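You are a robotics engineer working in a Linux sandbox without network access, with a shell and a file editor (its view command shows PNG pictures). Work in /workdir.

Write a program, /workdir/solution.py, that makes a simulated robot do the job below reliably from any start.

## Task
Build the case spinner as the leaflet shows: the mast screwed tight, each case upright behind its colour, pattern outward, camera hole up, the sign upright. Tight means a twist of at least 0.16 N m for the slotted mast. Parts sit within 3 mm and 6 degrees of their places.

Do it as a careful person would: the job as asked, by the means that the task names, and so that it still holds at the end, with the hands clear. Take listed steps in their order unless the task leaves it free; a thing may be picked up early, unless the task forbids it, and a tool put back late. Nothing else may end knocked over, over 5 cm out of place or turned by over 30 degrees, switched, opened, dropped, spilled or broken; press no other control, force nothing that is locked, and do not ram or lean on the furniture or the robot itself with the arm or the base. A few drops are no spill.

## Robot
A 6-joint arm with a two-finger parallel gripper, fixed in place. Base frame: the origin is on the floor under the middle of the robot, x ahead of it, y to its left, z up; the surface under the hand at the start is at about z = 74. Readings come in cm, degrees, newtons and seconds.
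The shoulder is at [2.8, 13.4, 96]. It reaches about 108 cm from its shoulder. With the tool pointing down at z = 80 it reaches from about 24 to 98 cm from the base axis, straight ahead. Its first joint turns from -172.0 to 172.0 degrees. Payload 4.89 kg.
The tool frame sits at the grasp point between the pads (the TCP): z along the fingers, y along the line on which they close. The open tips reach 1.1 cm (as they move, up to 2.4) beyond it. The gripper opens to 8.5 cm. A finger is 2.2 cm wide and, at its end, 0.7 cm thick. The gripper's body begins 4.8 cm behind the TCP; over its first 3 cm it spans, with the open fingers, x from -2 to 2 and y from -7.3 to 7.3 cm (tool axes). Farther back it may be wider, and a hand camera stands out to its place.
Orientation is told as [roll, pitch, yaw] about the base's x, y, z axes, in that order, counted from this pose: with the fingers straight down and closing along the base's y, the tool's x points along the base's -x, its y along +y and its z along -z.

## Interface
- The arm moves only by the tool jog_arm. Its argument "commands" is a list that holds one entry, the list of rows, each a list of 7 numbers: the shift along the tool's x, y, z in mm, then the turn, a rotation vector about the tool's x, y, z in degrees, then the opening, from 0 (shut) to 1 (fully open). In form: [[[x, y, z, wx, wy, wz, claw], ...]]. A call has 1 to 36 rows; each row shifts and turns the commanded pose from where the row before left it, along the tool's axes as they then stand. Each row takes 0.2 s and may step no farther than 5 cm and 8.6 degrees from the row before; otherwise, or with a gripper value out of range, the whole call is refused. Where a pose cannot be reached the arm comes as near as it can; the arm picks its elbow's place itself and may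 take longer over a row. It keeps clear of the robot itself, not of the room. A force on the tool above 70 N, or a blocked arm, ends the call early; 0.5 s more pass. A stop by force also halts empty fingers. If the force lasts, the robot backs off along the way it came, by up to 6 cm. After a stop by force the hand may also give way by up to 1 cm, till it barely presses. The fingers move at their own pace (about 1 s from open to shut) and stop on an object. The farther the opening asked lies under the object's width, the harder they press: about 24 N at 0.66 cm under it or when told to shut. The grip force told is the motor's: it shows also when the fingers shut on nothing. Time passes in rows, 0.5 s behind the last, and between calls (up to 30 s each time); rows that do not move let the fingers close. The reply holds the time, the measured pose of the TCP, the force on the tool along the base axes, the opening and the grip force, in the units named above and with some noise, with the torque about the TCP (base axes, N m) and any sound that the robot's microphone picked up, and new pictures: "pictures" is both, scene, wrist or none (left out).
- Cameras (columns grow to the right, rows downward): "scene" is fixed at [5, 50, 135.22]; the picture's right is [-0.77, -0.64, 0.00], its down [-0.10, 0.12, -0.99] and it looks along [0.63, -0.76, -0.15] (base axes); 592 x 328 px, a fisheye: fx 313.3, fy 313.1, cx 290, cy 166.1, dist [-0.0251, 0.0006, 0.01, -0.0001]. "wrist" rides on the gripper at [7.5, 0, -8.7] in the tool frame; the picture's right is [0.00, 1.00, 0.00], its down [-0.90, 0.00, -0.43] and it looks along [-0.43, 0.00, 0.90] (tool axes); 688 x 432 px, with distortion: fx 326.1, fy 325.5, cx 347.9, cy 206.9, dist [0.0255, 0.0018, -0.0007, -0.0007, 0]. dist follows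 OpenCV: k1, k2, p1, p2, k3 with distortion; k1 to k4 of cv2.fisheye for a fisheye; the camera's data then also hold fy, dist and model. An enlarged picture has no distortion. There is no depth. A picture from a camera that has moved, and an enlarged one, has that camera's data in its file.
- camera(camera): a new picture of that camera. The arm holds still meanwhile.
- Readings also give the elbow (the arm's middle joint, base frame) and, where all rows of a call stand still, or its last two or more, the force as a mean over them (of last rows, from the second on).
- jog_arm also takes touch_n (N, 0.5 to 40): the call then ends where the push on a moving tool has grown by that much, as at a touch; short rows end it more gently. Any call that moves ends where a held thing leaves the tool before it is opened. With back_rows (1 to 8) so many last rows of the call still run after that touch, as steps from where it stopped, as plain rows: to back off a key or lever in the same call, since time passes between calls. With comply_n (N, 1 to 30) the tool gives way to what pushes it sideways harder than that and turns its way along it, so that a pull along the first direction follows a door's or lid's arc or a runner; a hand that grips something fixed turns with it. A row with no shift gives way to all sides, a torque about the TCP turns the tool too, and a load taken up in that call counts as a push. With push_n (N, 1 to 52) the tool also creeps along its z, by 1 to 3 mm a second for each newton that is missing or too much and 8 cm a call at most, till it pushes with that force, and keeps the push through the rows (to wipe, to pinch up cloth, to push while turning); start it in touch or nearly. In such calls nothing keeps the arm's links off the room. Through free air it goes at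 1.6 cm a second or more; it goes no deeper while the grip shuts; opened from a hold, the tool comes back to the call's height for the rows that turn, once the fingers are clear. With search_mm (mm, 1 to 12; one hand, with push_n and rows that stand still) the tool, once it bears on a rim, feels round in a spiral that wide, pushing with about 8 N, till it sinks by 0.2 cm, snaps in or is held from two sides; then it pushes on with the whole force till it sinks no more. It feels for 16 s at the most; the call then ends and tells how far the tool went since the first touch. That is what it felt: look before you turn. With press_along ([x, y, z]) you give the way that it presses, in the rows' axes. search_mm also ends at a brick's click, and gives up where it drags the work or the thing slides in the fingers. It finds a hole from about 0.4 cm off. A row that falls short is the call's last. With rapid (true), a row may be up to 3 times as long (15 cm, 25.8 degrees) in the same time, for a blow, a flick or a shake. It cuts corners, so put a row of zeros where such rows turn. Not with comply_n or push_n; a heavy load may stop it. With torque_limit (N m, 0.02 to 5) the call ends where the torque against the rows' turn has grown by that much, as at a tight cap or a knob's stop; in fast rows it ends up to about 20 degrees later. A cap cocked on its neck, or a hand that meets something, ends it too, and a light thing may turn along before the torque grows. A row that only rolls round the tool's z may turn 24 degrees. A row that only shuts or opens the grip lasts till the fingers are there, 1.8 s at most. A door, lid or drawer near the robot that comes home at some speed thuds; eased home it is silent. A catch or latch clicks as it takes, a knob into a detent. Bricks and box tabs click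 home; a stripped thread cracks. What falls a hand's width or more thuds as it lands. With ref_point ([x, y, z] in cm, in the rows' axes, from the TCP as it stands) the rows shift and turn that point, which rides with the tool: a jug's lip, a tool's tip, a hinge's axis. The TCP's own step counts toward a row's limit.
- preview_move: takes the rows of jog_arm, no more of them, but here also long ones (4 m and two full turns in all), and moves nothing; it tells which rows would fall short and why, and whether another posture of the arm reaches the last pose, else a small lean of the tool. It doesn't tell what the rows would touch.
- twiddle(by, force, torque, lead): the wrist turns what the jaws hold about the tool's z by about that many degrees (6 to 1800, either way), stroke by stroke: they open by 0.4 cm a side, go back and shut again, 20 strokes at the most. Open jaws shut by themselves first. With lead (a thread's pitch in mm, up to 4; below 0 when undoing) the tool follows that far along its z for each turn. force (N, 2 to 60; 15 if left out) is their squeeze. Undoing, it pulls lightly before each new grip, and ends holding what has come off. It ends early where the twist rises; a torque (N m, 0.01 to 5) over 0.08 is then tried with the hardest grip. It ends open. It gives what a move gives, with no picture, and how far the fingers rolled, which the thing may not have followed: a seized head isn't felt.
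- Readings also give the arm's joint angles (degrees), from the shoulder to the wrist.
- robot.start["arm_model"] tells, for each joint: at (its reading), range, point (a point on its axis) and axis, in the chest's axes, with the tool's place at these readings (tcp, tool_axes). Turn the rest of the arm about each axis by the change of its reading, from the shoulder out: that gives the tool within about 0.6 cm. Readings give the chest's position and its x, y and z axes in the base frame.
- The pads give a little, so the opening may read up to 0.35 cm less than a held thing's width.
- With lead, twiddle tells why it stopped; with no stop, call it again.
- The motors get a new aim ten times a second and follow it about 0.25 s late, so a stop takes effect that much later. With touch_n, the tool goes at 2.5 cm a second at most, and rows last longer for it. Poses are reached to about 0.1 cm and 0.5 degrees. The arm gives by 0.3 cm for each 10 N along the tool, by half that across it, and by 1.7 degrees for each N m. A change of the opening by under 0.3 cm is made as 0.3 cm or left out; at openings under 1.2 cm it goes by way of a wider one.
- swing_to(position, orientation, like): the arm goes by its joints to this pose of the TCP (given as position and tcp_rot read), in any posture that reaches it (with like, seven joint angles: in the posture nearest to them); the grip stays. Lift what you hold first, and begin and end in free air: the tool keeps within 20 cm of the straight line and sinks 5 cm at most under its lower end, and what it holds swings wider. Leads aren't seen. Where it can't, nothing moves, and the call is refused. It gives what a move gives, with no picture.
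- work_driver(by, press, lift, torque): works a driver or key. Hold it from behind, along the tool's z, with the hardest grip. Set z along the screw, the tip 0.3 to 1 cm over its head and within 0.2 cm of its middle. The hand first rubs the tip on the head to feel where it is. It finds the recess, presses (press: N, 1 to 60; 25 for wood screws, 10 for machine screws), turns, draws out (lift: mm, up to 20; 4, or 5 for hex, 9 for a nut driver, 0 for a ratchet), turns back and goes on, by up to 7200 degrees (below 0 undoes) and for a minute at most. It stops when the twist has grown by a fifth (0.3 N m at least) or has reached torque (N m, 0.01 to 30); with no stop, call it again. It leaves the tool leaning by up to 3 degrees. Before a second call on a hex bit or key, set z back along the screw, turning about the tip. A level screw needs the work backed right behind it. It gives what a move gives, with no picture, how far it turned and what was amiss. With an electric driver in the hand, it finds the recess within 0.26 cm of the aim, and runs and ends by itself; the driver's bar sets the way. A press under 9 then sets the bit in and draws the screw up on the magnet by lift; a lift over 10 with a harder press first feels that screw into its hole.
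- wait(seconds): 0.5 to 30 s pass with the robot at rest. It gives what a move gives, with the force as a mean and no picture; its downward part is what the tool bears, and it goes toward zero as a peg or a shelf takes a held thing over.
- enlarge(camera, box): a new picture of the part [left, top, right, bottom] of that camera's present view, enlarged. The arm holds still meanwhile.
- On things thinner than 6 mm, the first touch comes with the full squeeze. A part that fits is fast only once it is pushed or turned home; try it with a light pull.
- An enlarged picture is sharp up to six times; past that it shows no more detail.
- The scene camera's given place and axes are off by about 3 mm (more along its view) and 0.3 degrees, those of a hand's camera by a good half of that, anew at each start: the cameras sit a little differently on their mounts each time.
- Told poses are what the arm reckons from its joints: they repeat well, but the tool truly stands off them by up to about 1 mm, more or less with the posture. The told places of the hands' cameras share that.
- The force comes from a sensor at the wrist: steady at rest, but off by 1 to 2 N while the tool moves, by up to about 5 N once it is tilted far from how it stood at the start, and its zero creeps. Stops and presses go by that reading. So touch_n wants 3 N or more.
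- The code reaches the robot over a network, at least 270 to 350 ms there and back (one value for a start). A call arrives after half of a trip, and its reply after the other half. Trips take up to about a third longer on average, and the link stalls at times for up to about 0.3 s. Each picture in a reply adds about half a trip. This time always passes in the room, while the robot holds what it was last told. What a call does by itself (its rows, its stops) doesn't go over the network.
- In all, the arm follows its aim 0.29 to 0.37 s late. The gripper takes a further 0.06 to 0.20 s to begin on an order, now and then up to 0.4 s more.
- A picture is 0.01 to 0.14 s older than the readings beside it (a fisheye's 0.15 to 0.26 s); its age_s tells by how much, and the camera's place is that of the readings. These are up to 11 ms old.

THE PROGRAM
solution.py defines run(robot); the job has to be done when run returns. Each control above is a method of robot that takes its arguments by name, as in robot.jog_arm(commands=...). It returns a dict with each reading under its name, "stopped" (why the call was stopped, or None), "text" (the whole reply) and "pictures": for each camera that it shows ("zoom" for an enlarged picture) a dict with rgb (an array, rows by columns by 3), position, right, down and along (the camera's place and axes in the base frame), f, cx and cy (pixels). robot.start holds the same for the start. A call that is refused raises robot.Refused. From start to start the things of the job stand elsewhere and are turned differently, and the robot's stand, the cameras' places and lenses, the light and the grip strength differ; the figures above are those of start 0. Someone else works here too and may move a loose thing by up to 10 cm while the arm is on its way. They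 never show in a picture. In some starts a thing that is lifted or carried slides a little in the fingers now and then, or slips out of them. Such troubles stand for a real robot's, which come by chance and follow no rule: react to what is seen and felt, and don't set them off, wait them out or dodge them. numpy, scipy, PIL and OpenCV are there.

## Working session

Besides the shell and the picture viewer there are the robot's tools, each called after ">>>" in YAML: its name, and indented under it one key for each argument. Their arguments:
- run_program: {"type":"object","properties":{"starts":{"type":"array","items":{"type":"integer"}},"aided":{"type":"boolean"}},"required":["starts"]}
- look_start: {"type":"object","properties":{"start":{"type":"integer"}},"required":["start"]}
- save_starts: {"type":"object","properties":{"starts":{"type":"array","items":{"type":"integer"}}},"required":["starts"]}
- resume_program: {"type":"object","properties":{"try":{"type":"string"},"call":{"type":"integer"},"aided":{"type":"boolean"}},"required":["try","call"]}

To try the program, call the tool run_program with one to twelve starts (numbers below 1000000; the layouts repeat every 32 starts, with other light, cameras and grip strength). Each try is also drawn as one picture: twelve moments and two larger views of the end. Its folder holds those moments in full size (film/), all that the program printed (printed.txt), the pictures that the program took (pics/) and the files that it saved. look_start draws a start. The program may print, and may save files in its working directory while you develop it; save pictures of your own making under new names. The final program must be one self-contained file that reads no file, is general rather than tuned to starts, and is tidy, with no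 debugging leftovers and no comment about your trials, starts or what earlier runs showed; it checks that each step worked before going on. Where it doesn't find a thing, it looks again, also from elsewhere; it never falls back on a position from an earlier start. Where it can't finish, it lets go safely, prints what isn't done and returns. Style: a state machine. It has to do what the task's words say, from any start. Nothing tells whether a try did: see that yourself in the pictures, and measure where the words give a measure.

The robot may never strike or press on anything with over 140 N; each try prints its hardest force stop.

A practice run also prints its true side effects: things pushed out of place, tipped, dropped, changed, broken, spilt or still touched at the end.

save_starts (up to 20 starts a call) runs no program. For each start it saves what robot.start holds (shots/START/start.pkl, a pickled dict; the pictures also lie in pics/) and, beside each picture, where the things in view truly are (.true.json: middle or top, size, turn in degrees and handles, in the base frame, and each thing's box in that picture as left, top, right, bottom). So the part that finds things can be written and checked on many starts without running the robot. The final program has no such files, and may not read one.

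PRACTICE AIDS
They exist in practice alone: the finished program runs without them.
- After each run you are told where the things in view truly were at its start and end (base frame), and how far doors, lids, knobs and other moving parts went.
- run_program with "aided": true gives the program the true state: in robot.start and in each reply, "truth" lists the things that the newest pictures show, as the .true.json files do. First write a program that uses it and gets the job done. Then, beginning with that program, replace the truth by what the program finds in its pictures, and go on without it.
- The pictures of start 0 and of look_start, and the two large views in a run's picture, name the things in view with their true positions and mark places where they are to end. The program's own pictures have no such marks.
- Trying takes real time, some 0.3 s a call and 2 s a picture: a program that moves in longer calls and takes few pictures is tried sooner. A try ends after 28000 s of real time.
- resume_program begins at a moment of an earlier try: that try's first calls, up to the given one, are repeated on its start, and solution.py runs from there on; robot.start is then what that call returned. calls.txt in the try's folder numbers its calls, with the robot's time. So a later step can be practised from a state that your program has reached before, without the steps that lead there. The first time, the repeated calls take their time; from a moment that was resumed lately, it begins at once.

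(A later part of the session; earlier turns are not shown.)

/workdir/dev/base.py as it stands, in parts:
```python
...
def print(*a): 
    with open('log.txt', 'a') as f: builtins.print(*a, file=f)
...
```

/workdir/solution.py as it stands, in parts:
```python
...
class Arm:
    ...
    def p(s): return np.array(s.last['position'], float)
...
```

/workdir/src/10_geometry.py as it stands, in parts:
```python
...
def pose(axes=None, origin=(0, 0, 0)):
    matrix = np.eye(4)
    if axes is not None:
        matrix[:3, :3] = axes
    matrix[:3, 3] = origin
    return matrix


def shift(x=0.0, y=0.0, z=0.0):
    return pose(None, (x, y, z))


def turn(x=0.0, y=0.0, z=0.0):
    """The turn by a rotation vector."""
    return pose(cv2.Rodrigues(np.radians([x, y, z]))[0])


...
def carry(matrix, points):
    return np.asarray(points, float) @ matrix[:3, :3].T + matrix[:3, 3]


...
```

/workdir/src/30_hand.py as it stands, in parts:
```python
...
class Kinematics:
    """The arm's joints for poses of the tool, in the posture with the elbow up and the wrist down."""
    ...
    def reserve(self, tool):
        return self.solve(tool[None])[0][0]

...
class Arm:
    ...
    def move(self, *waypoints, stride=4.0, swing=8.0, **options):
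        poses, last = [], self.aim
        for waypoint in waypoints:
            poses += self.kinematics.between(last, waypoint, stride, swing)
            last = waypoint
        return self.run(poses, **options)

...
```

```bash
cd /workdir && cat dev/base.py; cat tmp/tab2.py; cat tmp/sheet.py; ls runs; ls shots/0 shots/0/pics
```

```text
import math, time, pickle
import numpy as np, cv2
from scipy.spatial.transform import Rotation as Rot
R0 = np.diag([-1.0, 1.0, -1.0])
def rpy(r, p, y):
    return Rot.from_euler('xyz', [r, p, y], degrees=True).as_matrix() @ R0
def to_rpy(R):
    return Rot.from_matrix(R @ R0.T).as_euler('xyz', degrees=True)
class Arm:
    def __init__(s, robot):
        s.r = robot; s.last = robot.start; s.claw = 1.0; s.n = 0
    @property
    def p(s): return np.array(s.last['position'], float)
    @property
    def R(s): return rpy(*s.last['tcp_rot'])
    def rows(s, p, R, claw=None, step=4.5, turn=8.0, p0=None, Ra=None):
        p0 = s.p if p0 is None else p0; Ra = s.R if Ra is None else Ra
        claw = s.claw if claw is None else claw
        d = np.array(p, float) - p0
        w = Rot.from_matrix(Ra.T @ R).as_rotvec()
        n = max(1, math.ceil(np.linalg.norm(d) / step), math.ceil(np.degrees(np.linalg.norm(w)) / turn))
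        out = []
        for i in range(n):
            Ri = Ra @ Rot.from_rotvec(w * i / n).as_matrix()
            out.append([*(Ri.T @ d * 10 / n), *np.degrees(w / n), claw])
        return [[float(v) for v in r] for r in out]
    def jog(s, rows, **k):
        k.setdefault('pictures', 'none')
        for i in range(0, len(rows), 36):
            s.last = s.r.jog_arm(commands=[rows[i:i + 36]], **k)
        s.claw = rows[-1][6]
        return s.last
    def go(s, p, R=None, claw=None, step=4.5, turn=8.0, **k):
        R = s.R if R is None else R
        return s.jog(s.rows(p, R, claw, step, turn), **k)
    def grip(s, claw):
        return s.jog([[0, 0, 0, 0, 0, 0, claw]])
    def save(s, name, rep):
        pickle.dump(rep, open(name + '.pkl', 'wb'))
    def cam_to(s, c, R):
        s.go(np.array(c) - R @ np.array([7.5, 0, -8.7]), R)
def truth(rep, name):
    return [t for t in rep['truth'] if t['name'] == name]
CAM = np.array([7.5, 0, -8.7])
def project(pic, P):
    d = np.atleast_2d(P) - pic['position']
    x = d @ pic['right']; y = d @ pic['down']; z = d @ pic['along']
    return np.stack([pic['cx'] + pic['f'] * x / z, pic['cy'] + pic.get('fy', pic['f']) * y / z], -1)
def look_at(a, P, dist, tilt, yaw):
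    "camera looks at P from dist, its axis tilt degrees from straight down, heading yaw"
    R = rpy(0, -(tilt - 25.5), yaw)
    along = R @ np.array([-0.43, 0, 0.903])
    a.cam_to(np.array(P) - along * dist, R)
def zoom(a, P, w, name):
    R = a.R
    pic = dict(position=a.p + R @ CAM, right=R @ [0, 1, 0], down=R @ [-0.903, 0, -0.43], along=R @ [-0.43, 0, 0.903], f=326., cx=348., cy=207.)
    u, v = project(pic, P)[0]
    h = w * 432 / 688
    u = min(max(u, w / 2), 688 - w / 2); v = min(max(v, h / 2), 432 - h / 2)
    r = a.r.enlarge(camera='wrist', box=[int(u - w / 2), int(v - h / 2), int(u + w / 2), int(v + h / 2)])
    pickle.dump(r, open(name + '.pkl', 'wb'))
    return r
def tip(w): return 1.1 + math.sqrt(5.715**2 - (w/2 - 0.49)**2) - 4.3
def say(a, tag):
    l = a.last
    extra = [x for x in l['text'].split('\n') if x.split(':')[0] not in ('time','position','tcp_rot','wrist_force','wrist_torque','width','grasp_force','joint angles','elbow','chest position','chest axes',"joints allow a turn about the tool's z of")]
    print(tag, l['time'], l['position'], l['tcp_rot'], 'F', l['wrist_force'], 'T', l['wrist_torque'], 'w', l['width'], l['grasp_force'], extra)
def settle(a, p, R, claw=None):
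    a.go(p, R, claw)
    for i in range(3):
        if np.linalg.norm(a.p - p) < 0.04: break
        a.go(p, R)
def see(a, name):
    r = a.r.camera(camera='wrist')
    return [t for t in r['truth'] if t['name'] == name]
def down(a, d, touch=5, step=0.3):
    n = max(1, math.ceil(d / step)); v = a.R.T @ [0, 0, -10 * d / n]
    return a.jog([[*map(float, v), 0, 0, 0, a.claw]] * n, touch_n=touch)
import builtins
def print(*a): 
    with open('log.txt', 'a') as f: builtins.print(*a, file=f)
def brief(ts): return [(t['centre'], t['yaw'], t['tilt']) for t in ts]
def wrap(x): return (x + 180) % 360 - 180
import json,pickle,sys
for s in range(32):
    d=pickle.load(open(f'shots/{s}/start.pkl','rb'))
    T={}
    for c in ('wrist','scene'):
        for t in json.load(open(f'shots/{s}/pics/000_{c}.true.json'))['things']:
            T[(t['name'],tuple(t['centre']))]=t
    foot=[t for t in T.values() if t['name']=='spinner foot']
    f=foot[0]['centre'] if foot else [0,0,0]
    def r(t): return '(%.1f,%.1f,%.1f|%d,%d)'%(t['centre'][0]-f[0],t['centre'][1]-f[1],t['centre'][2],t['yaw'],t['tilt'])
    print(s,'tcp',[round(x) for x in d['position']],'foot',f[:2], foot[0]['yaw'] if foot else None)
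    print('    H',' '.join(r(t) for k,t in sorted(T.items()) if t['name']=='case holder'))
    print('    ',' '.join(t['name'].split()[-1][:4]+r(t) for k,t in sorted(T.items()) if t['name'] in ('slotted mast','small collar','spinner disc','wide bearing ring','shop sign')))
    if s<3 or any(abs(t['centre'][0]-f[0]-11.3)>.15 or t['tilt']!=92 or t['yaw']!=-90 for t in T.values() if t['name'].endswith(' case')): print('    ',' '.join(t['name'].split()[0]+r(t) for k,t in sorted(T.items()) if t['name'].endswith(' case')))
    oth=set(t['name'] for t in T.values())-{'slotted mast','small collar','spinner disc','wide bearing ring','shop sign','case holder','spinner foot','spinner work mat','leaflet'}
    oth=[o for o in oth if not o.endswith(' case')]
    if oth: print('   other',oth)
import sys,pickle,cv2,numpy as np
d=sys.argv[1]; out=sys.argv[2]; names=sys.argv[3:]
ims=[]
for n in names:
    r=pickle.load(open(f'{d}/{n}.pkl','rb'))
    p=list(r['pictures'].values())[-1] if 'pictures' in r else r
    im=np.zeros((440,700,3),np.uint8); x=p['rgb'][::-1,::-1,::-1][:440,:700]; im[:x.shape[0],:x.shape[1]]=x
    cv2.putText(im,n,(5,20),0,0.7,(0,255,255),2); ims.append(im)
while len(ims)%2: ims.append(ims[0]*0)
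cv2.imwrite(out,np.vstack([np.hstack(ims[i:i+2]) for i in range(0,len(ims),2)]))
002_start1
004_start4
005_start4
006_start4
007_start4
008_start1
008_start22
008_start24
009_start11
shots/0:
pics
start.pkl

shots/0/pics:
000_scene.json
000_scene.png
000_scene.true.json
000_wrist.json
000_wrist.png
000_wrist.true.json
```

View /workdir/start0/pics/000_wrist.png

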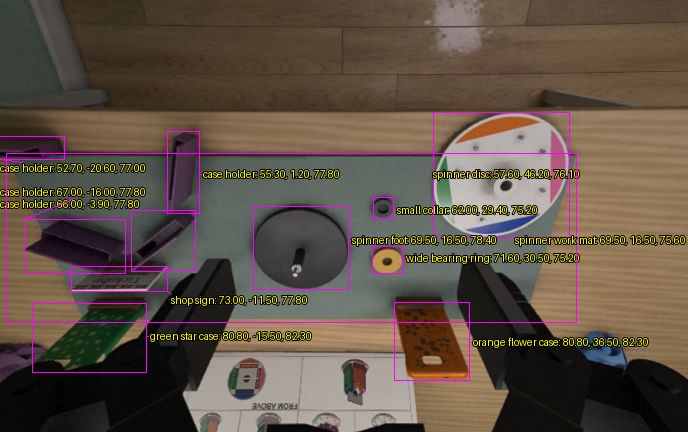

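View /workdir/start0/pics/000_scene.png

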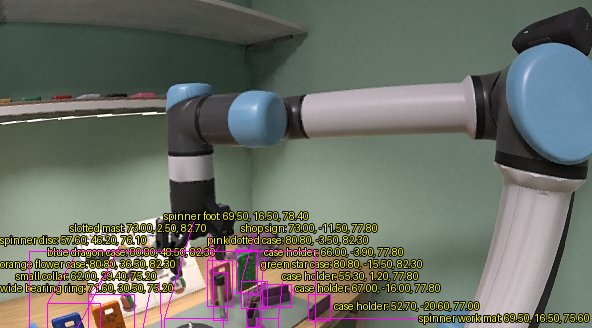

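```bash
cd /workdir && python tmp/tab2.py; cat shots/0/pics/000_wrist.true.json | head -c 1500; ls runs/005_start4
```

```text
0 tcp [48, 24, 111] foot [69.5, 16.5] -90.0
    H (-16.8,-37.1,77.0|88,0) (-14.2,-15.3,77.8|-18,0) (-3.5,-20.4,77.8|-54,0) (-2.5,-32.5,77.8|-115,0)
     sign(3.5,-28.0,77.8|-90,0) mast(3.5,-14.0,82.7|-90,0) coll(-7.5,12.9,75.2|137,0) disc(-11.9,29.7,76.1|-76,0) ring(2.1,14.0,75.2|84,0)
     blue(11.3,32.0,82.3|-90,92) green(11.3,-32.0,82.3|-90,92) orange(11.3,20.0,82.3|-90,92) pink(11.3,-20.0,82.3|-90,92)
1 tcp [56, 7, 102] foot [69.5, 11.5] -90.0
    H (-20.2,-15.1,74.9|-105,90) (-15.1,-24.7,77.8|-164,0) (-6.0,-18.5,77.8|117,0) (-4.5,-32.0,77.8|-90,0)
     sign(3.5,-28.0,77.8|-90,0) mast(3.5,-14.0,82.7|-90,0) coll(-8.2,12.2,75.2|9,0) disc(-4.5,28.0,76.1|-70,0) ring(-12.7,2.0,75.2|-30,0)
     blue(11.3,32.0,82.3|-90,92) green(11.3,-32.0,82.3|-90,92) orange(11.3,20.0,82.3|-90,92) pink(11.3,-20.0,82.3|-90,92)
2 tcp [60, -2, 109] foot [74.5, 6.5] -90.0
    H (-20.0,-15.8,74.9|85,90) (-13.3,-31.4,77.8|47,0) (-5.7,-39.9,77.8|-7,0) (-1.4,-28.2,77.8|89,0)
     sign(3.5,-28.0,77.8|-90,0) mast(2.1,-12.0,76.2|174,88) coll(-4.1,11.4,75.2|-69,0) disc(-11.3,27.2,76.1|115,0) ring(-13.5,2.1,75.2|-158,0)
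     blue(11.3,32.0,82.3|-90,92) green(11.3,-32.0,82.3|-90,92) orange(11.3,20.0,82.3|-90,92) pink(11.3,-20.0,82.3|-90,92)
3 tcp [49, -15, 102] foot [64.5, 11.5] -90.0
    H (-19.1,-34.1,77.0|96,0) (-17.5,-19.7,77.0|-79,0) (-11.5,-32.0,77.8|-90,0) (-5.1,-33.0,77.8|41,0)
     sign(3.5,-28.0,77.8|-90,0) mast(3.8,-15.3,76.2|112,88) coll(-9.0,13.4,75.2|58,0) disc(-6.6,29.0,76.1|103,0) ring(-13.8,-8.9,75.2|75,0)
4 tcp [61, 9, 110] foot [64.5, 16.5] -90.0
    H (-12.9,-34.1,77.8|-136,0) (-11.0,-11.9,77.8|-23,0) (-4.1,-21.4,77.8|151,0) (-2.0,-34.7,77.8|-136,0)
     sign(3.5,-28.0,77.8|-90,0) mast(3.5,-14.0,82.7|-90,0) coll(0.5,11.6,75.2|17,0) disc(-6.7,29.4,76.1|-70,0) ring(-14.4,-4.4,75.2|50,0)
5 tcp [38, 29, 103] foot [64.5, 21.5] -90.0
    H (-20.1,-9.0,74.9|-98,90) (-17.7,-21.7,77.0|-79,0) (-13.1,-37.3,77.8|81,0) (-5.3,-34.4,77.8|-112,0)
     sign(3.5,-28.0,77.8|-90,0) mast(3.5,-14.0,82.7|-90,0) coll(-3.5,13.5,75.2|-90,0) disc(-8.3,30.2,76.1|67,0) ring(-13.4,4.8,75.2|77,0)
6 tcp [59, 0, 110] foot [64.5, 1.5] -90.0
    H (-20.0,-24.8,74.9|81,90) (-11.0,-39.1,77.8|-124,0) (-8.1,-20.2,77.8|-38,0) (-0.5,-27.0,77.8|101,0)
     sign(3.5,-28.0,77.8|-90,0) mast(3.5,-14.0,82.7|-90,0) coll(-3.5,13.5,75.2|-90,0) disc(-4.5,28.0,76.1|-70,0) ring(-12.7,0.3,75.2|-10,0)
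7 tcp [42, -41, 101] foot [0, 0] None
    H (58.3,-16.2,77.8|-90,0) (60.4,-31.1,77.8|75,0) (65.0,-12.5,77.8|-90,0) (66.3,-22.7,77.8|8,0)
     sign(73.0,-21.5,77.8|-90,0) mast(73.0,-7.5,82.7|-90,0) coll(62.7,18.4,75.2|-39,0) disc(65.0,34.5,76.1|-70,0) ring(55.5,7.1,75.2|83,0)
     blue(80.8,38.5,82.3|-90,92) green(80.8,-25.5,82.3|-90,92) orange(80.8,26.5,82.3|-90,92) pink(80.8,-13.5,82.3|-90,92)
8 tcp [55, -14, 105] foot [74.5, 11.5] -90.0
    H (-14.8,-28.8,77.8|-172,0) (-13.1,-34.9,77.8|-8,0) (-12.9,-22.7,77.8|-159,0) (-4.5,-32.0,77.8|-90,0)
     sign(3.5,-28.0,77.8|-90,0) mast(3.5,-14.0,82.7|-90,0) coll(-4.5,12.2,75.2|87,0) disc(-4.5,28.0,76.1|-70,0) ring(-11.9,-10.1,75.2|171,0)
9 tcp [55, 19, 110] foot [79.5, 11.5] -90.0
    H (-18.8,-27.9,77.0|-90,0) (-11.7,-28.9,77.8|125,0) (-4.3,-19.0,77.8|-4,0) (-1.5,-34.5,77.8|-58,0)
     sign(3.5,-28.0,77.8|-90,0) mast(3.5,-14.0,82.7|-90,0) coll(0.5,10.9,75.2|79,0) disc(-6.7,29.5,76.1|55,0) ring(-13.1,3.0,75.2|175,0)
10 tcp [53, 21, 110] foot [74.5, 6.5] -90.0
    H (-19.9,3.9,77.0|-90,0) (-19.3,-15.0,77.0|-106,0) (-12.4,-29.1,77.8|-116,0) (-4.5,-32.0,77.8|-90,0)
     sign(3.5,-28.0,77.8|-90,0) mast(3.5,-14.0,82.7|-90,0) coll(-3.5,13.5,75.2|-90,0) disc(-9.5,29.7,76.1|20,0) ring(-14.4,8.9,75.2|-137,0)
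11 tcp [56, -1, 104] foot [59.5, 6.5] -90.0
    H (-12.2,-14.3,77.8|85,0) (-6.7,-14.8,77.8|76,0) (-6.5,-32.3,77.8|-15,0) (10.0,-38.9,77.8|0,0)
     sign(3.5,-28.0,77.8|-90,0) mast(3.5,-14.0,82.7|-90,0) coll(-2.0,12.2,75.2|2,0) disc(-8.1,30.4,76.1|-111,0) ring(-13.4,0.5,75.2|-58,0)
12 tcp [52, -33, 102] foot [0, 0] None
    H (45.6,8.6,77.0|-89,0) (46.0,-8.8,77.0|88,0) (50.0,24.8,77.8|90,0) (61.1,-14.8,77.8|5,0)
     sign(68.0,-11.5,77.8|-90,0) mast(68.0,2.5,82.7|-90,0) coll(61.0,30.0,75.2|-90,0) disc(60.0,44.5,76.1|-70,0) ring(52.4,13.2,75.2|-112,0)
     blue(75.8,48.5,82.3|-90,92) green(75.8,-15.5,82.3|-90,92) orange(75.8,36.5,82.3|-90,92) pink(75.8,-3.5,82.3|-90,92)
13 tcp [54, 10, 103] foot [64.5, 16.5] -90.0
    H (-18.0,-3.7,77.5|44,8) (-12.5,-15.9,77.8|12,0) (-8.9,-37.0,77.8|121,0) (-0.9,-28.4,77.8|92,0)
     sign(3.5,-28.0,77.8|-90,0) mast(3.5,-14.0,82.7|-90,0) coll(-2.5,12.1,75.2|43,0) disc(-6.1,30.2,76.1|-107,0) ring(-14.0,11.3,75.2|57,0)
14 tcp [59, -1, 101] foot [64.5, 11.5] -90.0
    H (-15.2,-33.7,77.8|-25,0) (-13.7,-44.1,74.9|6,90) (-1.9,-15.9,77.8|75,0) (-1.1,-26.7,77.8|-62,0)
     sign(3.5,-28.0,77.8|-90,0) mast(3.5,-14.0,82.7|-90,0) coll(-3.5,13.5,75.2|-90,0) disc(-4.5,28.0,76.1|-70,0) ring(14.1,2.7,75.2|131,0)
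15 tcp [55, 33, 111] foot [0, 0] None
    H (54.2,-30.4,74.9|-94,90) (66.3,-12.9,77.8|-84,0) (70.0,-25.5,77.8|-90,0) (72.2,-14.7,77.8|105,0)
     sign(78.0,-21.5,77.8|-90,0) mast(78.0,-7.5,82.7|-90,0) coll(71.0,20.0,75.2|-90,0) disc(68.5,37.4,76.1|112,0) ring(61.5,16.2,75.2|72,0)
     blue(85.8,38.5,82.3|-90,92) green(85.8,-25.5,82.3|-90,92) orange(85.8,26.5,82.3|-90,92) pink(85.8,-13.5,82.3|-90,92)
16 tcp [47, -15, 103] foot [0, 0] None
    H (64.3,-0.6,77.8|0,0) (69.2,-26.5,77.8|-127,0) (75.0,-20.5,77.8|-90,0) (76.6,-9.3,77.8|-75,0)
     sign(83.0,-16.5,77.8|-90,0) mast(83.0,-2.5,82.7|-90,0) coll(76.0,23.8,75.2|-179,0) disc(75.0,39.5,76.1|-70,0) ring(67.0,21.7,75.2|-57,0)
     blue(90.8,43.5,82.3|-90,92) green(90.8,-20.5,82.3|-90,92) orange(90.8,31.5,82.3|-90,92) pink(90.8,-8.5,82.3|-90,92)
17 tcp [63, -3, 100] foot [69.5, 1.5] -90.0
    H (-15.1,4.3,77.8|153,0) (-14.6,-25.2,77.8|-2,0) (-10.3,-36.4,77.8|-104,0) (-1.4,-25.0,77.8|-100,0)
     sign(3.5,-28.0,77.8|-90,0) mast(3.5,-14.0,82.7|-90,0) coll(-3.5,13.5,75.2|-90,0) disc(-4.5,28.0,76.1|-70,0) ring(15.4,1.9,75.2|-79,0)
18 tcp [43, -41, 108] foot [0, 0] None
    H (50.0,-6.4,77.0|97,0) (55.1,-29.9,77.8|-149,0) (62.8,-12.2,77.8|134,0) (67.3,-24.4,77.8|-86,0)
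     sign(73.0,-26.5,77.8|-90,0) mast(73.0,-12.5,82.7|-90,0) coll(66.0,15.0,75.2|-90,0) disc(65.0,29.5,76.1|-70,0) ring(55.2,8.1,75.2|90,0)
     blue(80.8,33.5,82.3|-90,92) green(80.8,-30.5,82.3|-90,92) orange(80.8,21.5,82.3|-90,92) pink(80.8,-18.5,82.3|-90,92)
19 tcp [46, 42, 106] foot [0, 0] None
    H (60.3,-1.9,77.8|-36,0) (60.5,-23.3,77.8|1,0) (60.7,-14.3,77.8|-27,0) (70.0,-20.5,77.8|-90,0)
     sign(78.0,-16.5,77.8|-90,0) mast(78.0,-2.5,82.7|-90,0) coll(71.0,25.0,75.2|-90,0) disc(68.3,41.7,76.1|41,0) ring(87.7,6.8,75.2|176,0)
     blue(85.8,43.5,82.3|-90,92) green(85.8,-20.5,82.3|-90,92) orange(85.8,31.5,82.3|-90,92) pink(85.8,-8.5,82.3|-90,92)
20 tcp [55, 9, 107] foot [79.5, 16.5] -90.0
    H (-14.4,-37.4,77.8|-87,0) (-9.5,-30.2,77.8|-81,0) (-3.1,-14.0,77.8|-112,0) (-2.7,-30.7,77.8|-96,0)
     sign(3.5,-28.0,77.8|-90,0) mast(3.5,-14.0,82.7|-90,0) disc(-4.5,28.0,76.1|-70,0) ring(-13.4,1.4,75.2|152,0)
21 tcp [37, -24, 100] foot [0, 0] None
    H (49.5,-15.6,77.8|-65,0) (53.0,1.3,77.8|-27,0) (60.6,-18.3,77.8|-11,0) (60.7,-6.6,77.8|-22,0)
     sign(68.0,-11.5,77.8|-90,0) mast(67.3,4.5,76.2|30,88) coll(61.0,30.0,75.2|-90,0) disc(60.0,44.5,76.1|-70,0) ring(51.9,24.6,75.2|30,0)
     blue(75.8,48.5,82.3|-90,92) green(75.8,-15.5,82.3|-90,92) orange(75.8,36.5,82.3|-90,92) pink(75.8,-3.5,82.3|-90,92)
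22 tcp [52, 20, 107] foot [64.5, 21.5] -90.0
    H (-18.6,-30.5,77.0|-66,0) (-14.1,-16.1,77.8|77,0) (-5.4,-20.7,77.8|90,0) (-1.9,-32.6,77.8|-86,0)
     sign(3.5,-28.0,77.8|-90,0) mast(3.5,-14.0,82.7|-90,0) coll(-3.5,13.5,75.2|-90,0) disc(-11.0,28.9,76.1|83,0) ring(-14.4,2.8,75.2|60,0)
23 tcp [56, 5, 105] foot [69.5, 1.5] -90.0
    H (-15.2,-18.5,77.8|93,0) (-11.5,-19.0,77.8|-90,0) (-4.9,-29.2,77.8|39,0) (12.9,-38.6,77.8|-180,0)
     sign(3.5,-28.0,77.8|-90,0) mast(3.5,-14.0,82.7|-90,0) coll(-3.5,12.5,75.2|-22,0) disc(-4.5,28.0,76.1|-70,0) ring(-14.4,8.2,75.2|33,0)
24 tcp [56, 1, 108] foot [74.5, 1.5] -90.0
    H (-18.8,-25.3,77.0|108,0) (-14.0,-36.6,77.8|108,0) (-3.8,-28.0,77.8|114,0) (17.3,-41.9,77.0|-157,0)
     sign(3.5,-28.0,77.8|-90,0) mast(3.5,-14.0,82.7|-90,0) coll(-3.5,13.5,75.2|-90,0) disc(-11.5,30.6,76.1|68,0) ring(-14.0,-3.7,75.2|-95,0)
25 tcp [56, -4, 104] foot [79.5, 11.5] -90.0
    H (-15.4,-9.7,77.8|-7,0) (-14.3,-35.5,77.8|5,0) (-1.6,-28.0,77.8|-79,0) (8.0,-38.5,77.8|1,0)
     sign(3.5,-28.0,77.8|-90,0) mast(3.5,-14.0,82.7|-90,0) coll(-3.5,13.5,75.2|-90,0) disc(-4.5,28.0,76.1|-70,0) ring(-13.7,-2.1,75.2|-94,0)
26 tcp [35, 49, 99] foot [0, 0] None
    H (46.7,0.8,77.0|-97,0) (49.6,18.4,77.8|-162,0) (58.2,-7.2,77.8|178,0) (60.0,-15.5,77.8|-90,0)
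     sign(68.0,-11.5,77.8|-90,0) mast(68.1,0.4,76.2|-45,88) coll(61.0,30.0,75.2|-90,0) disc(60.0,44.5,76.1|-70,0) ring(53.5,30.0,75.2|-90,0)
     blue(75.8,48.5,82.3|-90,92) green(75.8,-15.5,82.3|-90,92) orange(75.8,36.5,82.3|-90,92) pink(75.8,-3.5,82.3|-90,92)
27 tcp [46, 1, 101] foot [64.5, 16.5] -90.0
    H (-19.5,-10.6,74.9|90,90) (-18.7,-26.3,74.9|89,90) (-7.3,-15.9,77.8|143,0) (-1.2,-34.9,77.8|-74,0)
     sign(3.5,-28.0,77.8|-90,0) mast(3.5,-14.0,82.7|-90,0) coll(-7.3,11.4,75.2|-40,0) disc(-7.6,28.8,76.1|-169,0) ring(-14.1,5.2,75.2|60,0)
28 tcp [51, 26, 108] foot [74.5, 16.5] -90.0
    H (-20.1,-1.3,75.1|53,96) (-18.8,-16.1,77.0|88,0) (-8.1,-12.5,77.8|-165,0) (-1.3,-30.4,77.8|-122,0)
     sign(3.5,-28.0,77.8|-90,0) mast(1.1,-13.7,76.2|139,88) coll(-6.9,11.0,75.2|95,0) disc(-9.9,26.3,76.1|180,0) ring(-14.1,8.9,75.2|-4,0)
29 tcp [34, -33, 101] foot [0, 0] None
    H (45.7,-37.8,74.9|108,90) (46.1,-22.8,77.0|109,0) (56.3,-6.8,77.8|156,0) (62.2,-26.1,77.8|-145,0)
     sign(68.0,-21.5,77.8|-90,0) mast(69.6,-6.4,76.2|-3,88) coll(64.9,19.5,75.2|-180,0) disc(53.3,32.8,76.1|-173,0) ring(51.2,17.6,75.2|175,0)
     blue(75.8,38.5,82.3|-90,92) green(75.8,-25.5,82.3|-90,92) orange(75.8,26.5,82.3|-90,92) pink(75.8,-13.5,82.3|-90,92)
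30 tcp [58, -13, 110] foot [59.5, 11.5] -90.0
    H (-11.9,-21.3,77.8|-123,0) (-8.0,-45.8,77.0|12,0) (-4.5,-32.0,77.8|-90,0) (13.2,-39.0,77.8|-3,0)
     sign(3.5,-28.0,77.8|-90,0) mast(3.5,-14.0,82.7|-90,0) coll(-3.5,13.5,75.2|-90,0) disc(-4.5,28.0,76.1|-70,0) ring(-13.4,-1.9,75.2|-149,0)
31 tcp [29, 39, 104] foot [0, 0] None
    H (51.0,13.5,77.0|-90,0) (54.5,-13.2,77.8|-75,0) (60.6,-15.6,77.8|-74,0) (69.8,-14.5,77.8|-81,0)
     sign(73.0,-11.5,77.8|-90,0) mast(73.0,2.5,82.7|-90,0) coll(64.4,30.1,75.2|-74,0) disc(58.3,47.2,76.1|165,0) ring(56.7,23.0,75.2|-148,0)
     blue(80.8,48.5,82.3|-90,92) green(80.8,-15.5,82.3|-90,92) orange(80.8,36.5,82.3|-90,92) pink(80.8,-3.5,82.3|-90,92)
{"time_s": 0.0, "things": [{"name": "wide bearing ring", "centre": [71.6, 30.5, 75.2], "size": [4.8, 4.6, 0.9], "yaw": 84.0, "tilt": 0, "foot_top_z": [74.8, 75.7], "box": [372, 246, 402, 273]}, {"name": "small collar", "centre": [62.0, 29.4, 75.2], "size": [3.0, 2.9, 0.9], "yaw": 137.0, "tilt": 0, "foot_top_z": [74.8, 75.7], "box": [373, 197, 393, 218]}, {"name": "case holder", "centre": [55.3, 1.2, 77.8], "size": [9.3, 1.9, 6.0], "yaw": -18.0, "tilt": 0, "foot_top_z": [74.8, 80.8], "box": [167, 131, 199, 213]}, {"name": "orange flower case", "centre": [80.8, 36.5, 82.3], "size": [8.6, 14.9, 1.2], "yaw": -90.0, "tilt": 92, "foot_top_z": [74.8, 89.7], "box": [394, 302, 469, 380]}, {"name": "case holder", "centre": [52.7, -20.6, 77.0], "size": [9.3, 1.9, 6.0], "yaw": 88.0, "tilt": 0, "foot_top_z": [74.0, 80.0], "box": [-20, 136, 64, 159]}, {"name": "green star case", "centre": [80.8, -15.5, 82.3], "size": [8.6, 14.9, 1.2], "yaw": -90.0, "tilt": 92, "foot_top_z": [74.8, 89.7], "box": [32, 303, 146, 372]}, {"name": "case holder", "centre": [66.0, -3.9, 77.8], "size": [9.3, 1.9, 6.0], "yaw": -54.0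, "tilt": 0, "foot_top_z": [74.8, 80.8], "box": [131, 210, 195, 271]}, {"name": "blue dragon case", "centre": [80.8, 48.5, 82.3], "size": [8.6, 14.9, 1.2], "yaw": -90.0, "tilt": 92, "foot_top_z": [74.8, 89.7]}, {"name": "case holder", "centre": [67.0, -16.0, 77.8], "size": [9.3, 1.9, 6.0], "yaw": -115.0, "tilt": 0, "foot_top_z": [74.8, 80.8], "box": [24, 219, 125, 273]}, {"name": "pink docalls.txt
case1.pkl
case2.pkl
case3.pkl
collar1.pkl
disc1.pkl
disc2.pkl
disc3.pkl
disc4.pkl
film
film.png
foot1.pkl
foot2.pkl
hold1.pkl
hold2.pkl
hold3.pkl
hold4.pkl
leaf1.pkl
leaf2.pkl
leaf3.pkl
leaf4.pkl
mast1.pkl
mast2.pkl
mast3.pkl
pics
printed.txt
ring1.pkl
sign1.pkl
solution.py
```

```bash
cd /workdir && python tmp/sheet.py runs/005_start4 tmp/a.png foot1 collar1 disc1 case1 mast1 hold1 sign1 hold3; cat runs/005_start4/solution.py | tail -40
```

```text
    along = R @ np.array([-0.43, 0, 0.903])
    a.cam_to(np.array(P) - along * dist, R)
def zoom(a, P, w, name):
    R = a.R
    pic = dict(position=a.p + R @ CAM, right=R @ [0, 1, 0], down=R @ [-0.903, 0, -0.43], along=R @ [-0.43, 0, 0.903], f=326., cx=348., cy=207.)
    u, v = project(pic, P)[0]
    h = w * 432 / 688
    u = min(max(u, w / 2), 688 - w / 2); v = min(max(v, h / 2), 432 - h / 2)
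    r = a.r.enlarge(camera='wrist', box=[int(u - w / 2), int(v - h / 2), int(u + w / 2), int(v + h / 2)])
    pickle.dump(r, open(name + '.pkl', 'wb'))
    return r
def run(robot):
    a = Arm(robot)
    a.go([55, 16.5, 110], rpy(0,0,0))
    look_at(a, [88,16.5,80], 36, 45, 0)
    zoom(a, [88,26,79], 160, 'leaf1'); zoom(a, [88,7,79], 160, 'leaf2'); zoom(a, [92,21,85], 115, 'leaf3'); zoom(a, [92,11,85], 115, 'leaf4')
    look_at(a, [64.5,16.5,78], 28, 55, 0)
    zoom(a, [64.5,16.5,78], 220, 'foot1'); zoom(a, [64.5,16.5,80], 115, 'foot2'); zoom(a, [65,28.1,75], 115, 'collar1')
    look_at(a, [50.1,12.1,75], 24, 30, 0)
    zoom(a, [50.1,12.1,75], 115, 'ring1')
    look_at(a, [57.8,45.9,75], 30, 0, 0)
    zoom(a, [57.8,45.9,75], 350, 'disc1'); zoom(a, [57.8,45.9,76], 115, 'disc2')
    look_at(a, [57.8,45.9,75], 30, 55, 0)
    zoom(a, [57.8,45.9,75], 250, 'disc3'); zoom(a, [57.8,45.9,76], 115, 'disc4')
    look_at(a, [75.8,36.5,83], 32, 55, 0)
    zoom(a, [75.8,36.5,83], 260, 'case1'); zoom(a, [75.8,48.5,83], 260, 'case2')
    look_at(a, [75.8,36.5,89], 25, 0, 0)
    zoom(a, [75.8,36.5,89], 160, 'case3')
    a.go(a.p+[0,0,5])
    look_at(a, [68,2.5,83], 35, 55, 0)
    zoom(a, [68,2.5,83], 260, 'mast1'); zoom(a, [68,2.5,76], 115, 'mast2'); zoom(a, [68,2.5,89], 115, 'mast3'); zoom(a, [68,-11.5,78], 160, 'sign1')
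    look_at(a, [53.5,4.6,78], 25, 0, -23)
    zoom(a, [53.5,4.6,78], 230, 'hold1')
    look_at(a, [53.5,4.6,78], 25, 45, 67)
    zoom(a, [53.5,4.6,78], 200, 'hold2')
    look_at(a, [53.5,4.6,78], 25, 45, -23)
    zoom(a, [53.5,4.6,78], 200, 'hold3')
    a.go(a.p+[0,0,8])
    look_at(a, [53.5,4.6,78], 30, 15, -113)
    zoom(a, [53.5,4.6,78], 160, 'hold4')
```

View /workdir/tmp/a.png

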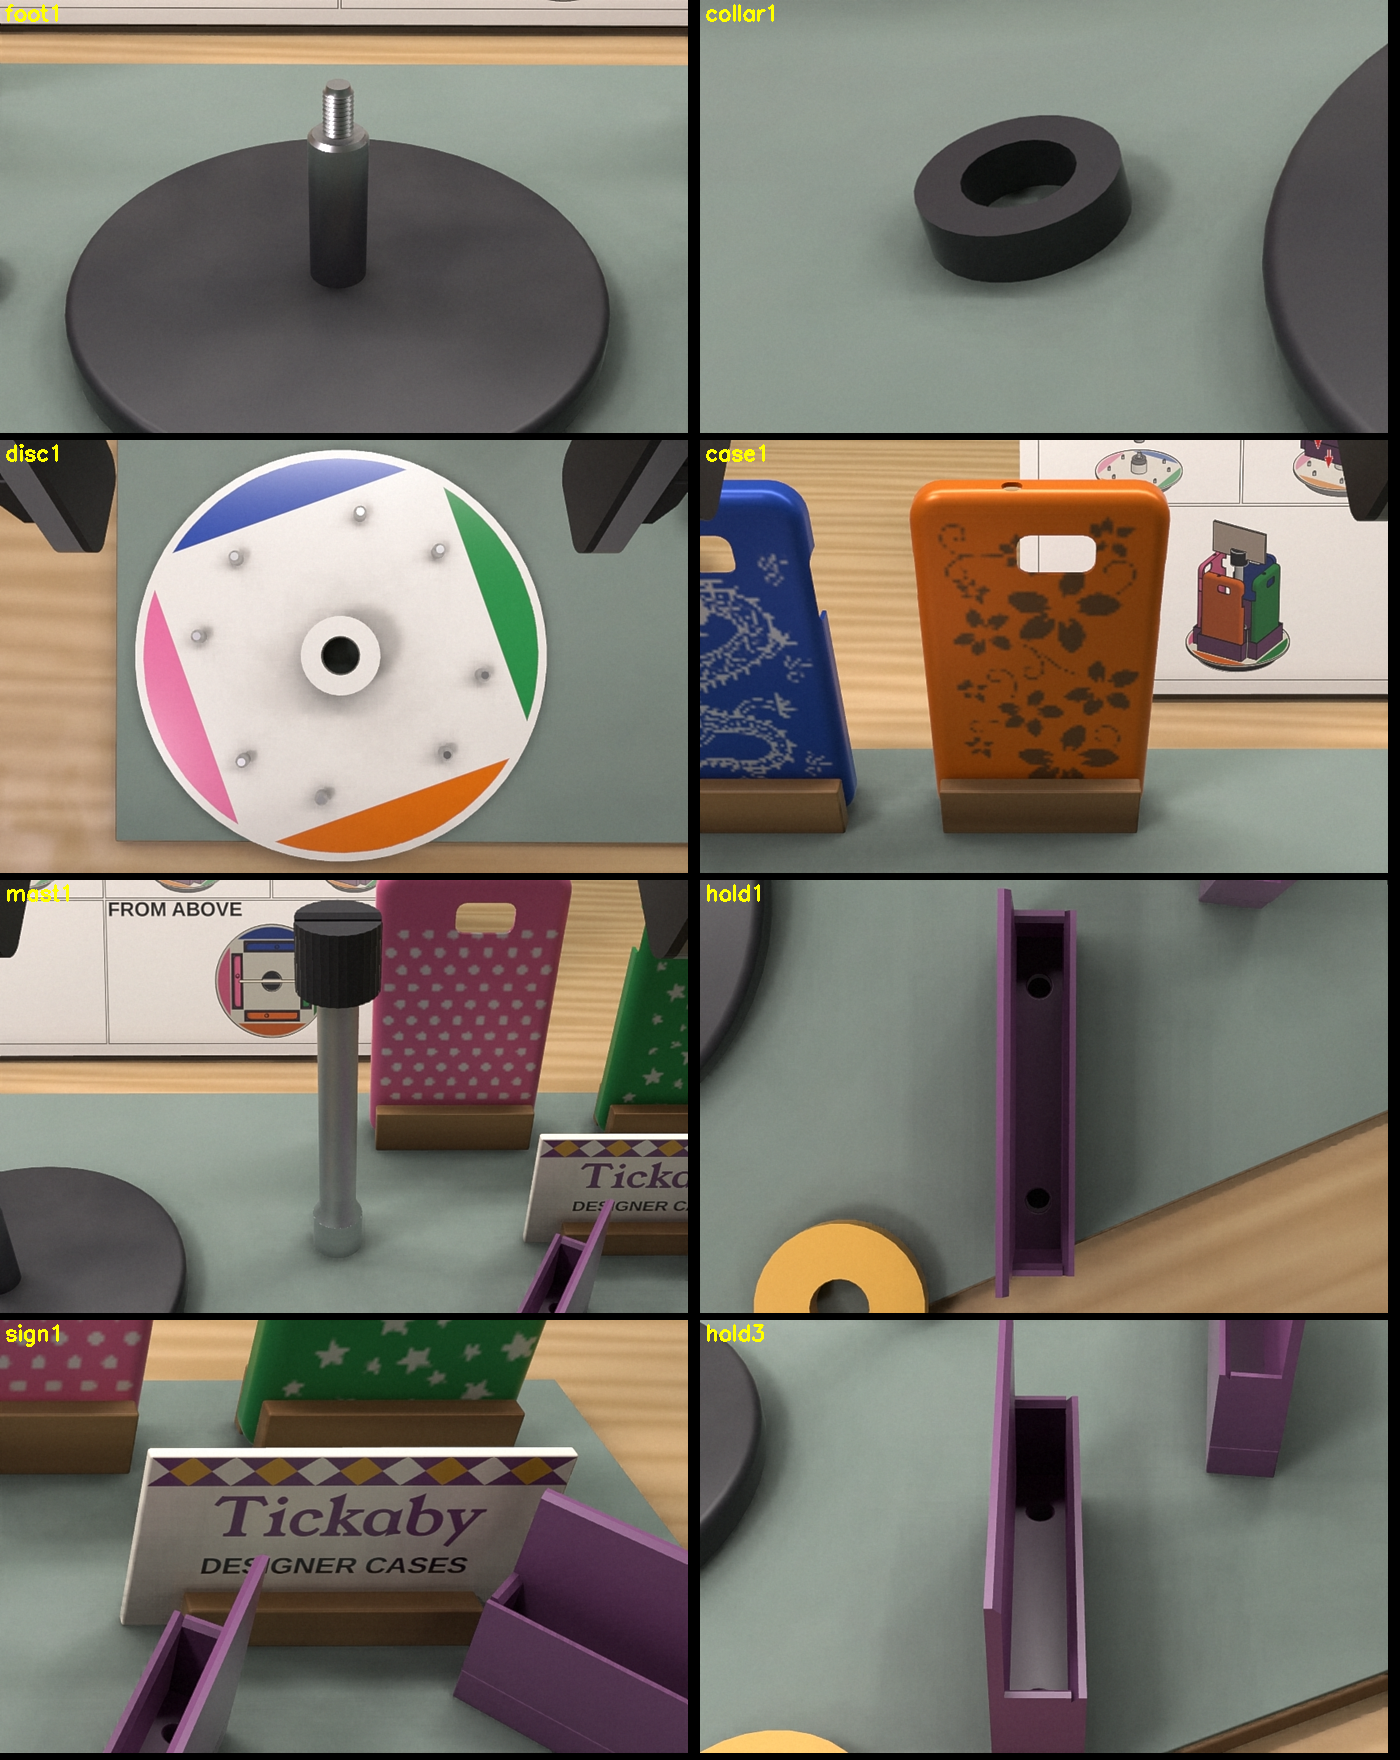

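```bash
cd /workdir && cp runs/006_start4/wo.pkl runs/006_start4/wc.pkl tmp/ && cp runs/005_start4/mast3.pkl runs/005_start4/hold2.pkl runs/009_start11/h1.pkl runs/009_start11/b2.pkl tmp/ && python tmp/sheet.py tmp tmp/a.png wo wc mast3 hold2 h1 b2; python - <<'E'
import pickle
d=pickle.load(open('/workdir/shots/0/start.pkl','rb'))
print(d.keys()); print({k:(v if k!='rgb' else v.shape) for k,v in d['pictures']['wrist'].items()})
r=pickle.load(open('/workdir/tmp/mast3.pkl','rb')); print({k:(v if k!='rgb' else v.shape) for k,v in r['pictures']['zoom'].items()}); print(r['text'])
E
```

```text
dict_keys(['stopped', 'text', 'time', 'position', 'tcp_rot', 'wrist_force', 'wrist_torque', 'width', 'grasp_force', 'joint angles', 'elbow', 'chest position', 'chest axes', 'pictures', 'arm_model'])
{'position': array([ 40.66,  23.93, 119.9 ]), 'right': array([ 5.e-04,  1.e+00, -3.e-04]), 'down': array([ 9.018e-01, -3.000e-04,  4.321e-01]), 'along': array([ 4.321e-01, -5.000e-04, -9.018e-01]), 'f': 326.1, 'cx': 347.9, 'cy': 206.9, 'fy': 325.5, 'dist': array([ 0.0255,  0.0018, -0.0007, -0.0007,  0.    ]), 'model': 'radial', 'age_s': 0.108, 'rgb': (432, 688, 3)}
{'position': array([ 39.17,   2.83, 103.05]), 'right': array([5.2e-03, 1.0e+00, 7.0e-04]), 'down': array([ 0.5706, -0.0035,  0.8212]), 'along': array([ 0.8212, -0.0039, -0.5706]), 'f': 1934.0, 'cx': 351.9, 'cy': -84.0, 'age_s': 0.04, 'rgb': (433, 688, 3)}
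5.93 times; it has an f, cx and cy of its own
```

View /workdir/tmp/a.png

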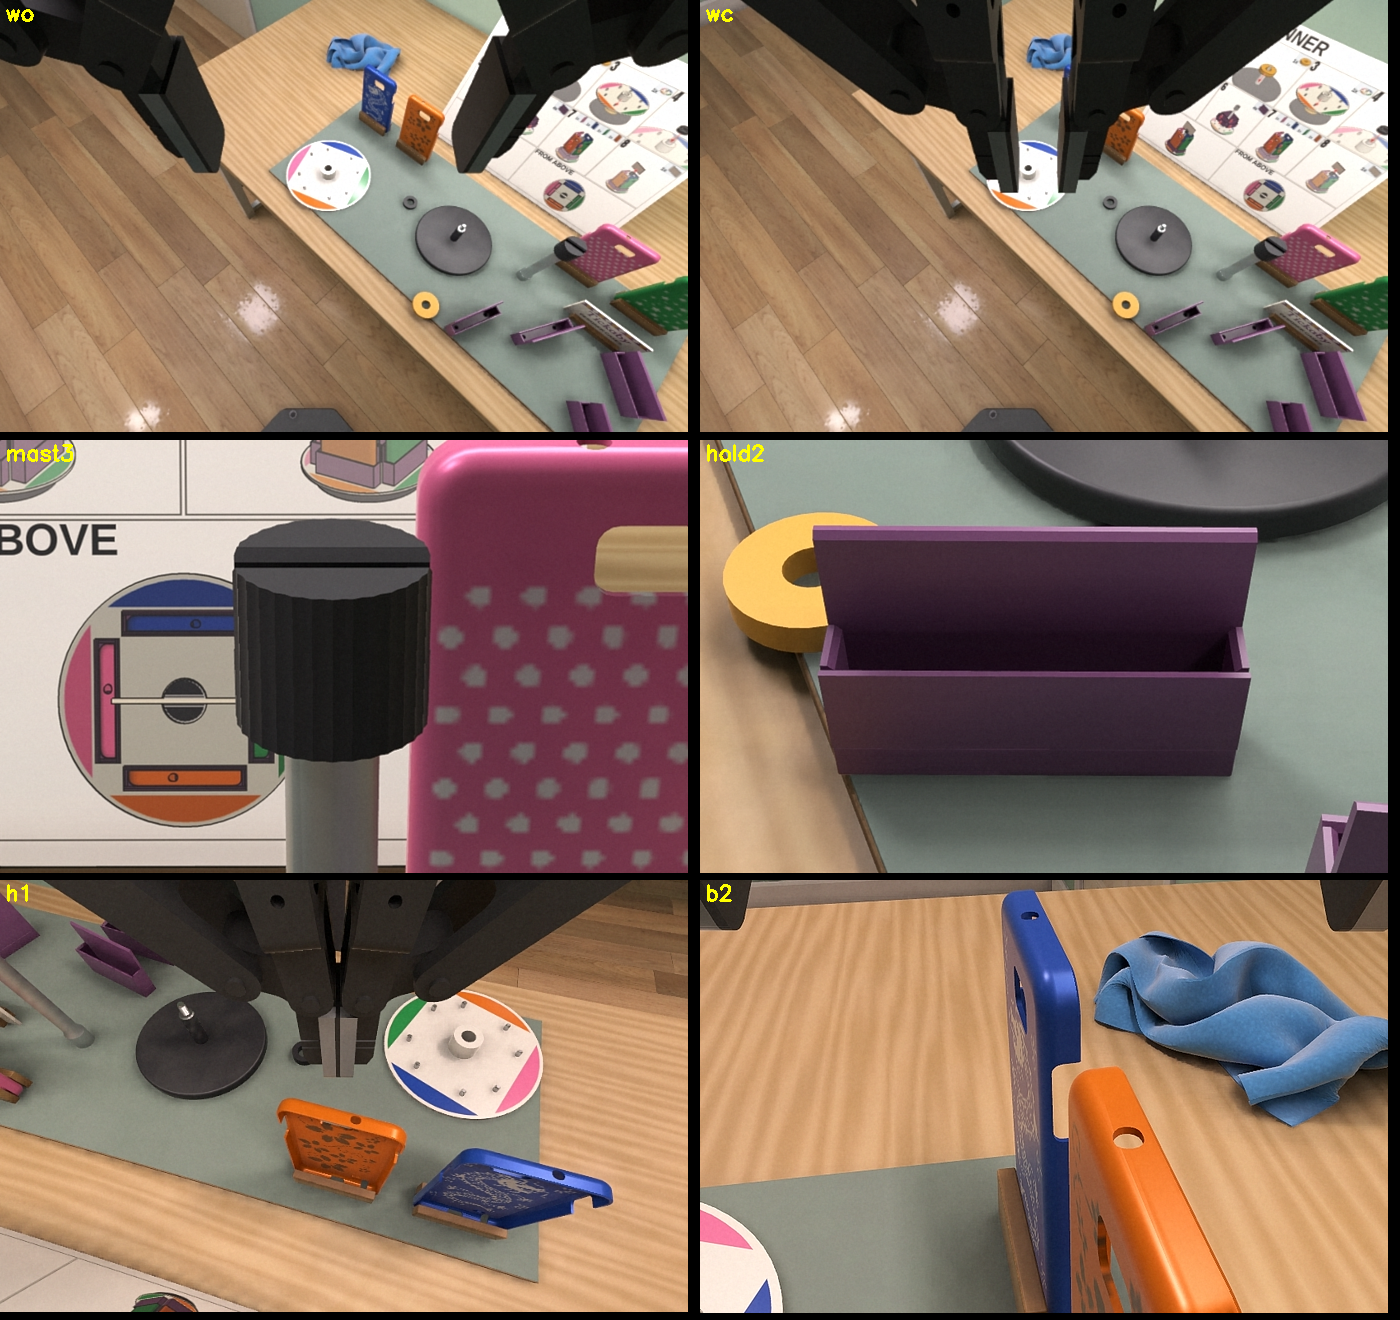

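```bash
cd /workdir && cat > build.py <<'E'
"""python build.py [extra dev files]: joins src/*.py (and the extras) into solution.py"""
import glob, sys
parts = sorted(glob.glob('/workdir/src/*.py')) + sys.argv[1:]
open('/workdir/solution.py', 'w').write(''.join(open(p).read() for p in parts))
E
cat > dev/collect.py <<'E'

import pickle, builtins
def log(*a):
    with open('log.txt', 'a') as f: builtins.print(*a, file=f)
def viewpoint(target, distance, tilt, yaw):
    tool = turn(z=yaw) @ turn(y=12 - tilt) @ pose(POINTING_DOWN)
    sight = (turn(z=yaw) @ turn(y=-tilt))[:3, :3] @ -UP
    return shift(*(np.array(target) - distance * sight - carry(tool, (7.5, 0, -8.7)))) @ tool
def run(robot):
    arm = Arm(robot); shots = {}; T = {}
    def shot(name, tool):
        if arm.kinematics.reserve(tool) < 0:
            log(name, 'unreachable', arm.kinematics.reserve(tool)); return
        z = max(arm.aim[2, 3], tool[2, 3], 100)
        up = lambda t: shift(z=z - t[2, 3]) @ t
        why = arm.move(up(arm.aim), up(tool), tool)
        r = robot.camera(camera='wrist')
        for t in r['truth']: T[(t['name'], tuple(t['centre']))] = t
        shots[name] = dict(pic=r['pictures']['wrist'], tool=arm.tool, aim=arm.aim, width=arm.width, truth=r['truth'])
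        log(name, why, arm.reading['time'], np.round(gap(arm.tool, tool), 2))
    def get(name): return [np.array(t['centre']) for t in T.values() if t['name'] == name]
    shot('over', viewpoint((66, 11, 75), 54, 24, 0))
    f = get('spinner foot')[0] * [1, 1, 0] + [0, 0, 76]
    shot('s1', viewpoint(f + (-6, 28, 0), 42, 30, 0))
    shot('s2', viewpoint(f + (-4, 26, 0), 42, 10, -90))
    shot('s3', viewpoint(f + (-2, -4, 0), 42, 10, -90))
    shot('s4', viewpoint(f + (-6, -8, 0), 42, 30, 0))
    shot('s5', viewpoint(f + (-6, -34, 0), 42, 30, 0))
    shot('s6', viewpoint(f + (-4, -20, 0), 42, 10, 90))
    shot('s7', viewpoint(f + (0, -40, 0), 42, 20, 90))
    for i, h in enumerate(get('case holder')[:2]):
        shot('h%da' % i, viewpoint(h, 26, 30, 50))
        shot('h%db' % i, viewpoint(h, 26, 25, -50))
    m = get('slotted mast')[0]
    shot('m1', viewpoint(m + (0, 0, 7.5 if m[2] > 80 else 0), 26, 15, 40))
    shot('g1', viewpoint(get('shop sign')[0] + (0, 0, 3), 27, 15, 80))
    for i, (yaw, d, tilt) in enumerate(((130, 30, 12), (45, 30, 25), (-45, 40, 25), (-130, 30, 12))):
        shot('c%d' % i, viewpoint(f, d, tilt, yaw))
    d = get('spinner disc')[0]
    for i, (yaw, dist, tilt) in enumerate(((-110, 30, 12), (-20, 30, 30), (70, 40, 25), (160, 30, 12))):
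        shot('d%d' % i, viewpoint(d, dist, tilt, yaw))
    shot('k1', viewpoint(get('orange flower case')[0] + (0, 0, 5), 24, 20, 75))
    shot('up', viewpoint((95, f[1], 125), 60, 90, 0))
    pickle.dump(dict(shots=shots, truth=list(T.values()), start=robot.start), open('data.pkl', 'wb'))
E
python build.py dev/collect.py && python - <<'E'
import pickle,numpy as np
exec(open('/workdir/solution.py').read())
k=Kinematics(pickle.load(open('/workdir/shots/0/start.pkl','rb')))
for fx,fy in ((59.5,6.5),(79.5,16.5),(64.5,21.5),(74.5,1.5)):
    f=np.array([fx,fy,76])
    P=[viewpoint((66, 11, 75), 54, 24, 0),viewpoint(f + (-6, 28, 0), 42, 30, 0),viewpoint(f + (-4, 26, 0), 42, 10, -90),viewpoint(f + (-2, -4, 0), 42, 10, -90),viewpoint(f + (-6, -8, 0), 42, 30, 0),viewpoint(f + (-6, -34, 0), 42, 30, 0),viewpoint(f + (-4, -20, 0), 42, 10, 90),viewpoint(f + (0, -40, 0), 42, 20, 90),viewpoint((95, f[1], 125), 60, 90, 0)]
    P+=[viewpoint(f, d, tilt, yaw) for (yaw, d, tilt) in ((130, 30, 12), (45, 30, 25), (-45, 40, 25), (-130, 30, 12))]
    print([round(k.reserve(p)) for p in P])
print([p[:3,3].round() for p in P])
E
```

```text
[18, 17, 18, 18, 5, 16, 18, 13, -7, 18, 18, 18, 18]
[18, 17, 2, 10, 17, 17, 12, 3, -1, 13, 18, 15, 13]
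[18, 17, 10, 18, 12, 12, 18, 16, 2, 18, 18, 18, 18]
[18, 17, 12, 15, 17, 18, 15, 0, -9, 18, 18, 18, 18]
[array([ 53.,  11., 117.]), array([ 57.,  30., 106.]), array([ 70.,  28., 108.]), array([ 72.,  -2., 108.]), array([ 57.,  -6., 106.]), array([ 57., -32., 106.]), array([ 70., -19., 108.]), array([ 74., -44., 108.]), array([ 45.,   2., 131.]), array([74.,  2., 97.]), array([72., -1., 96.]), array([ 69.,   7., 105.]), array([74.,  1., 97.])]
```

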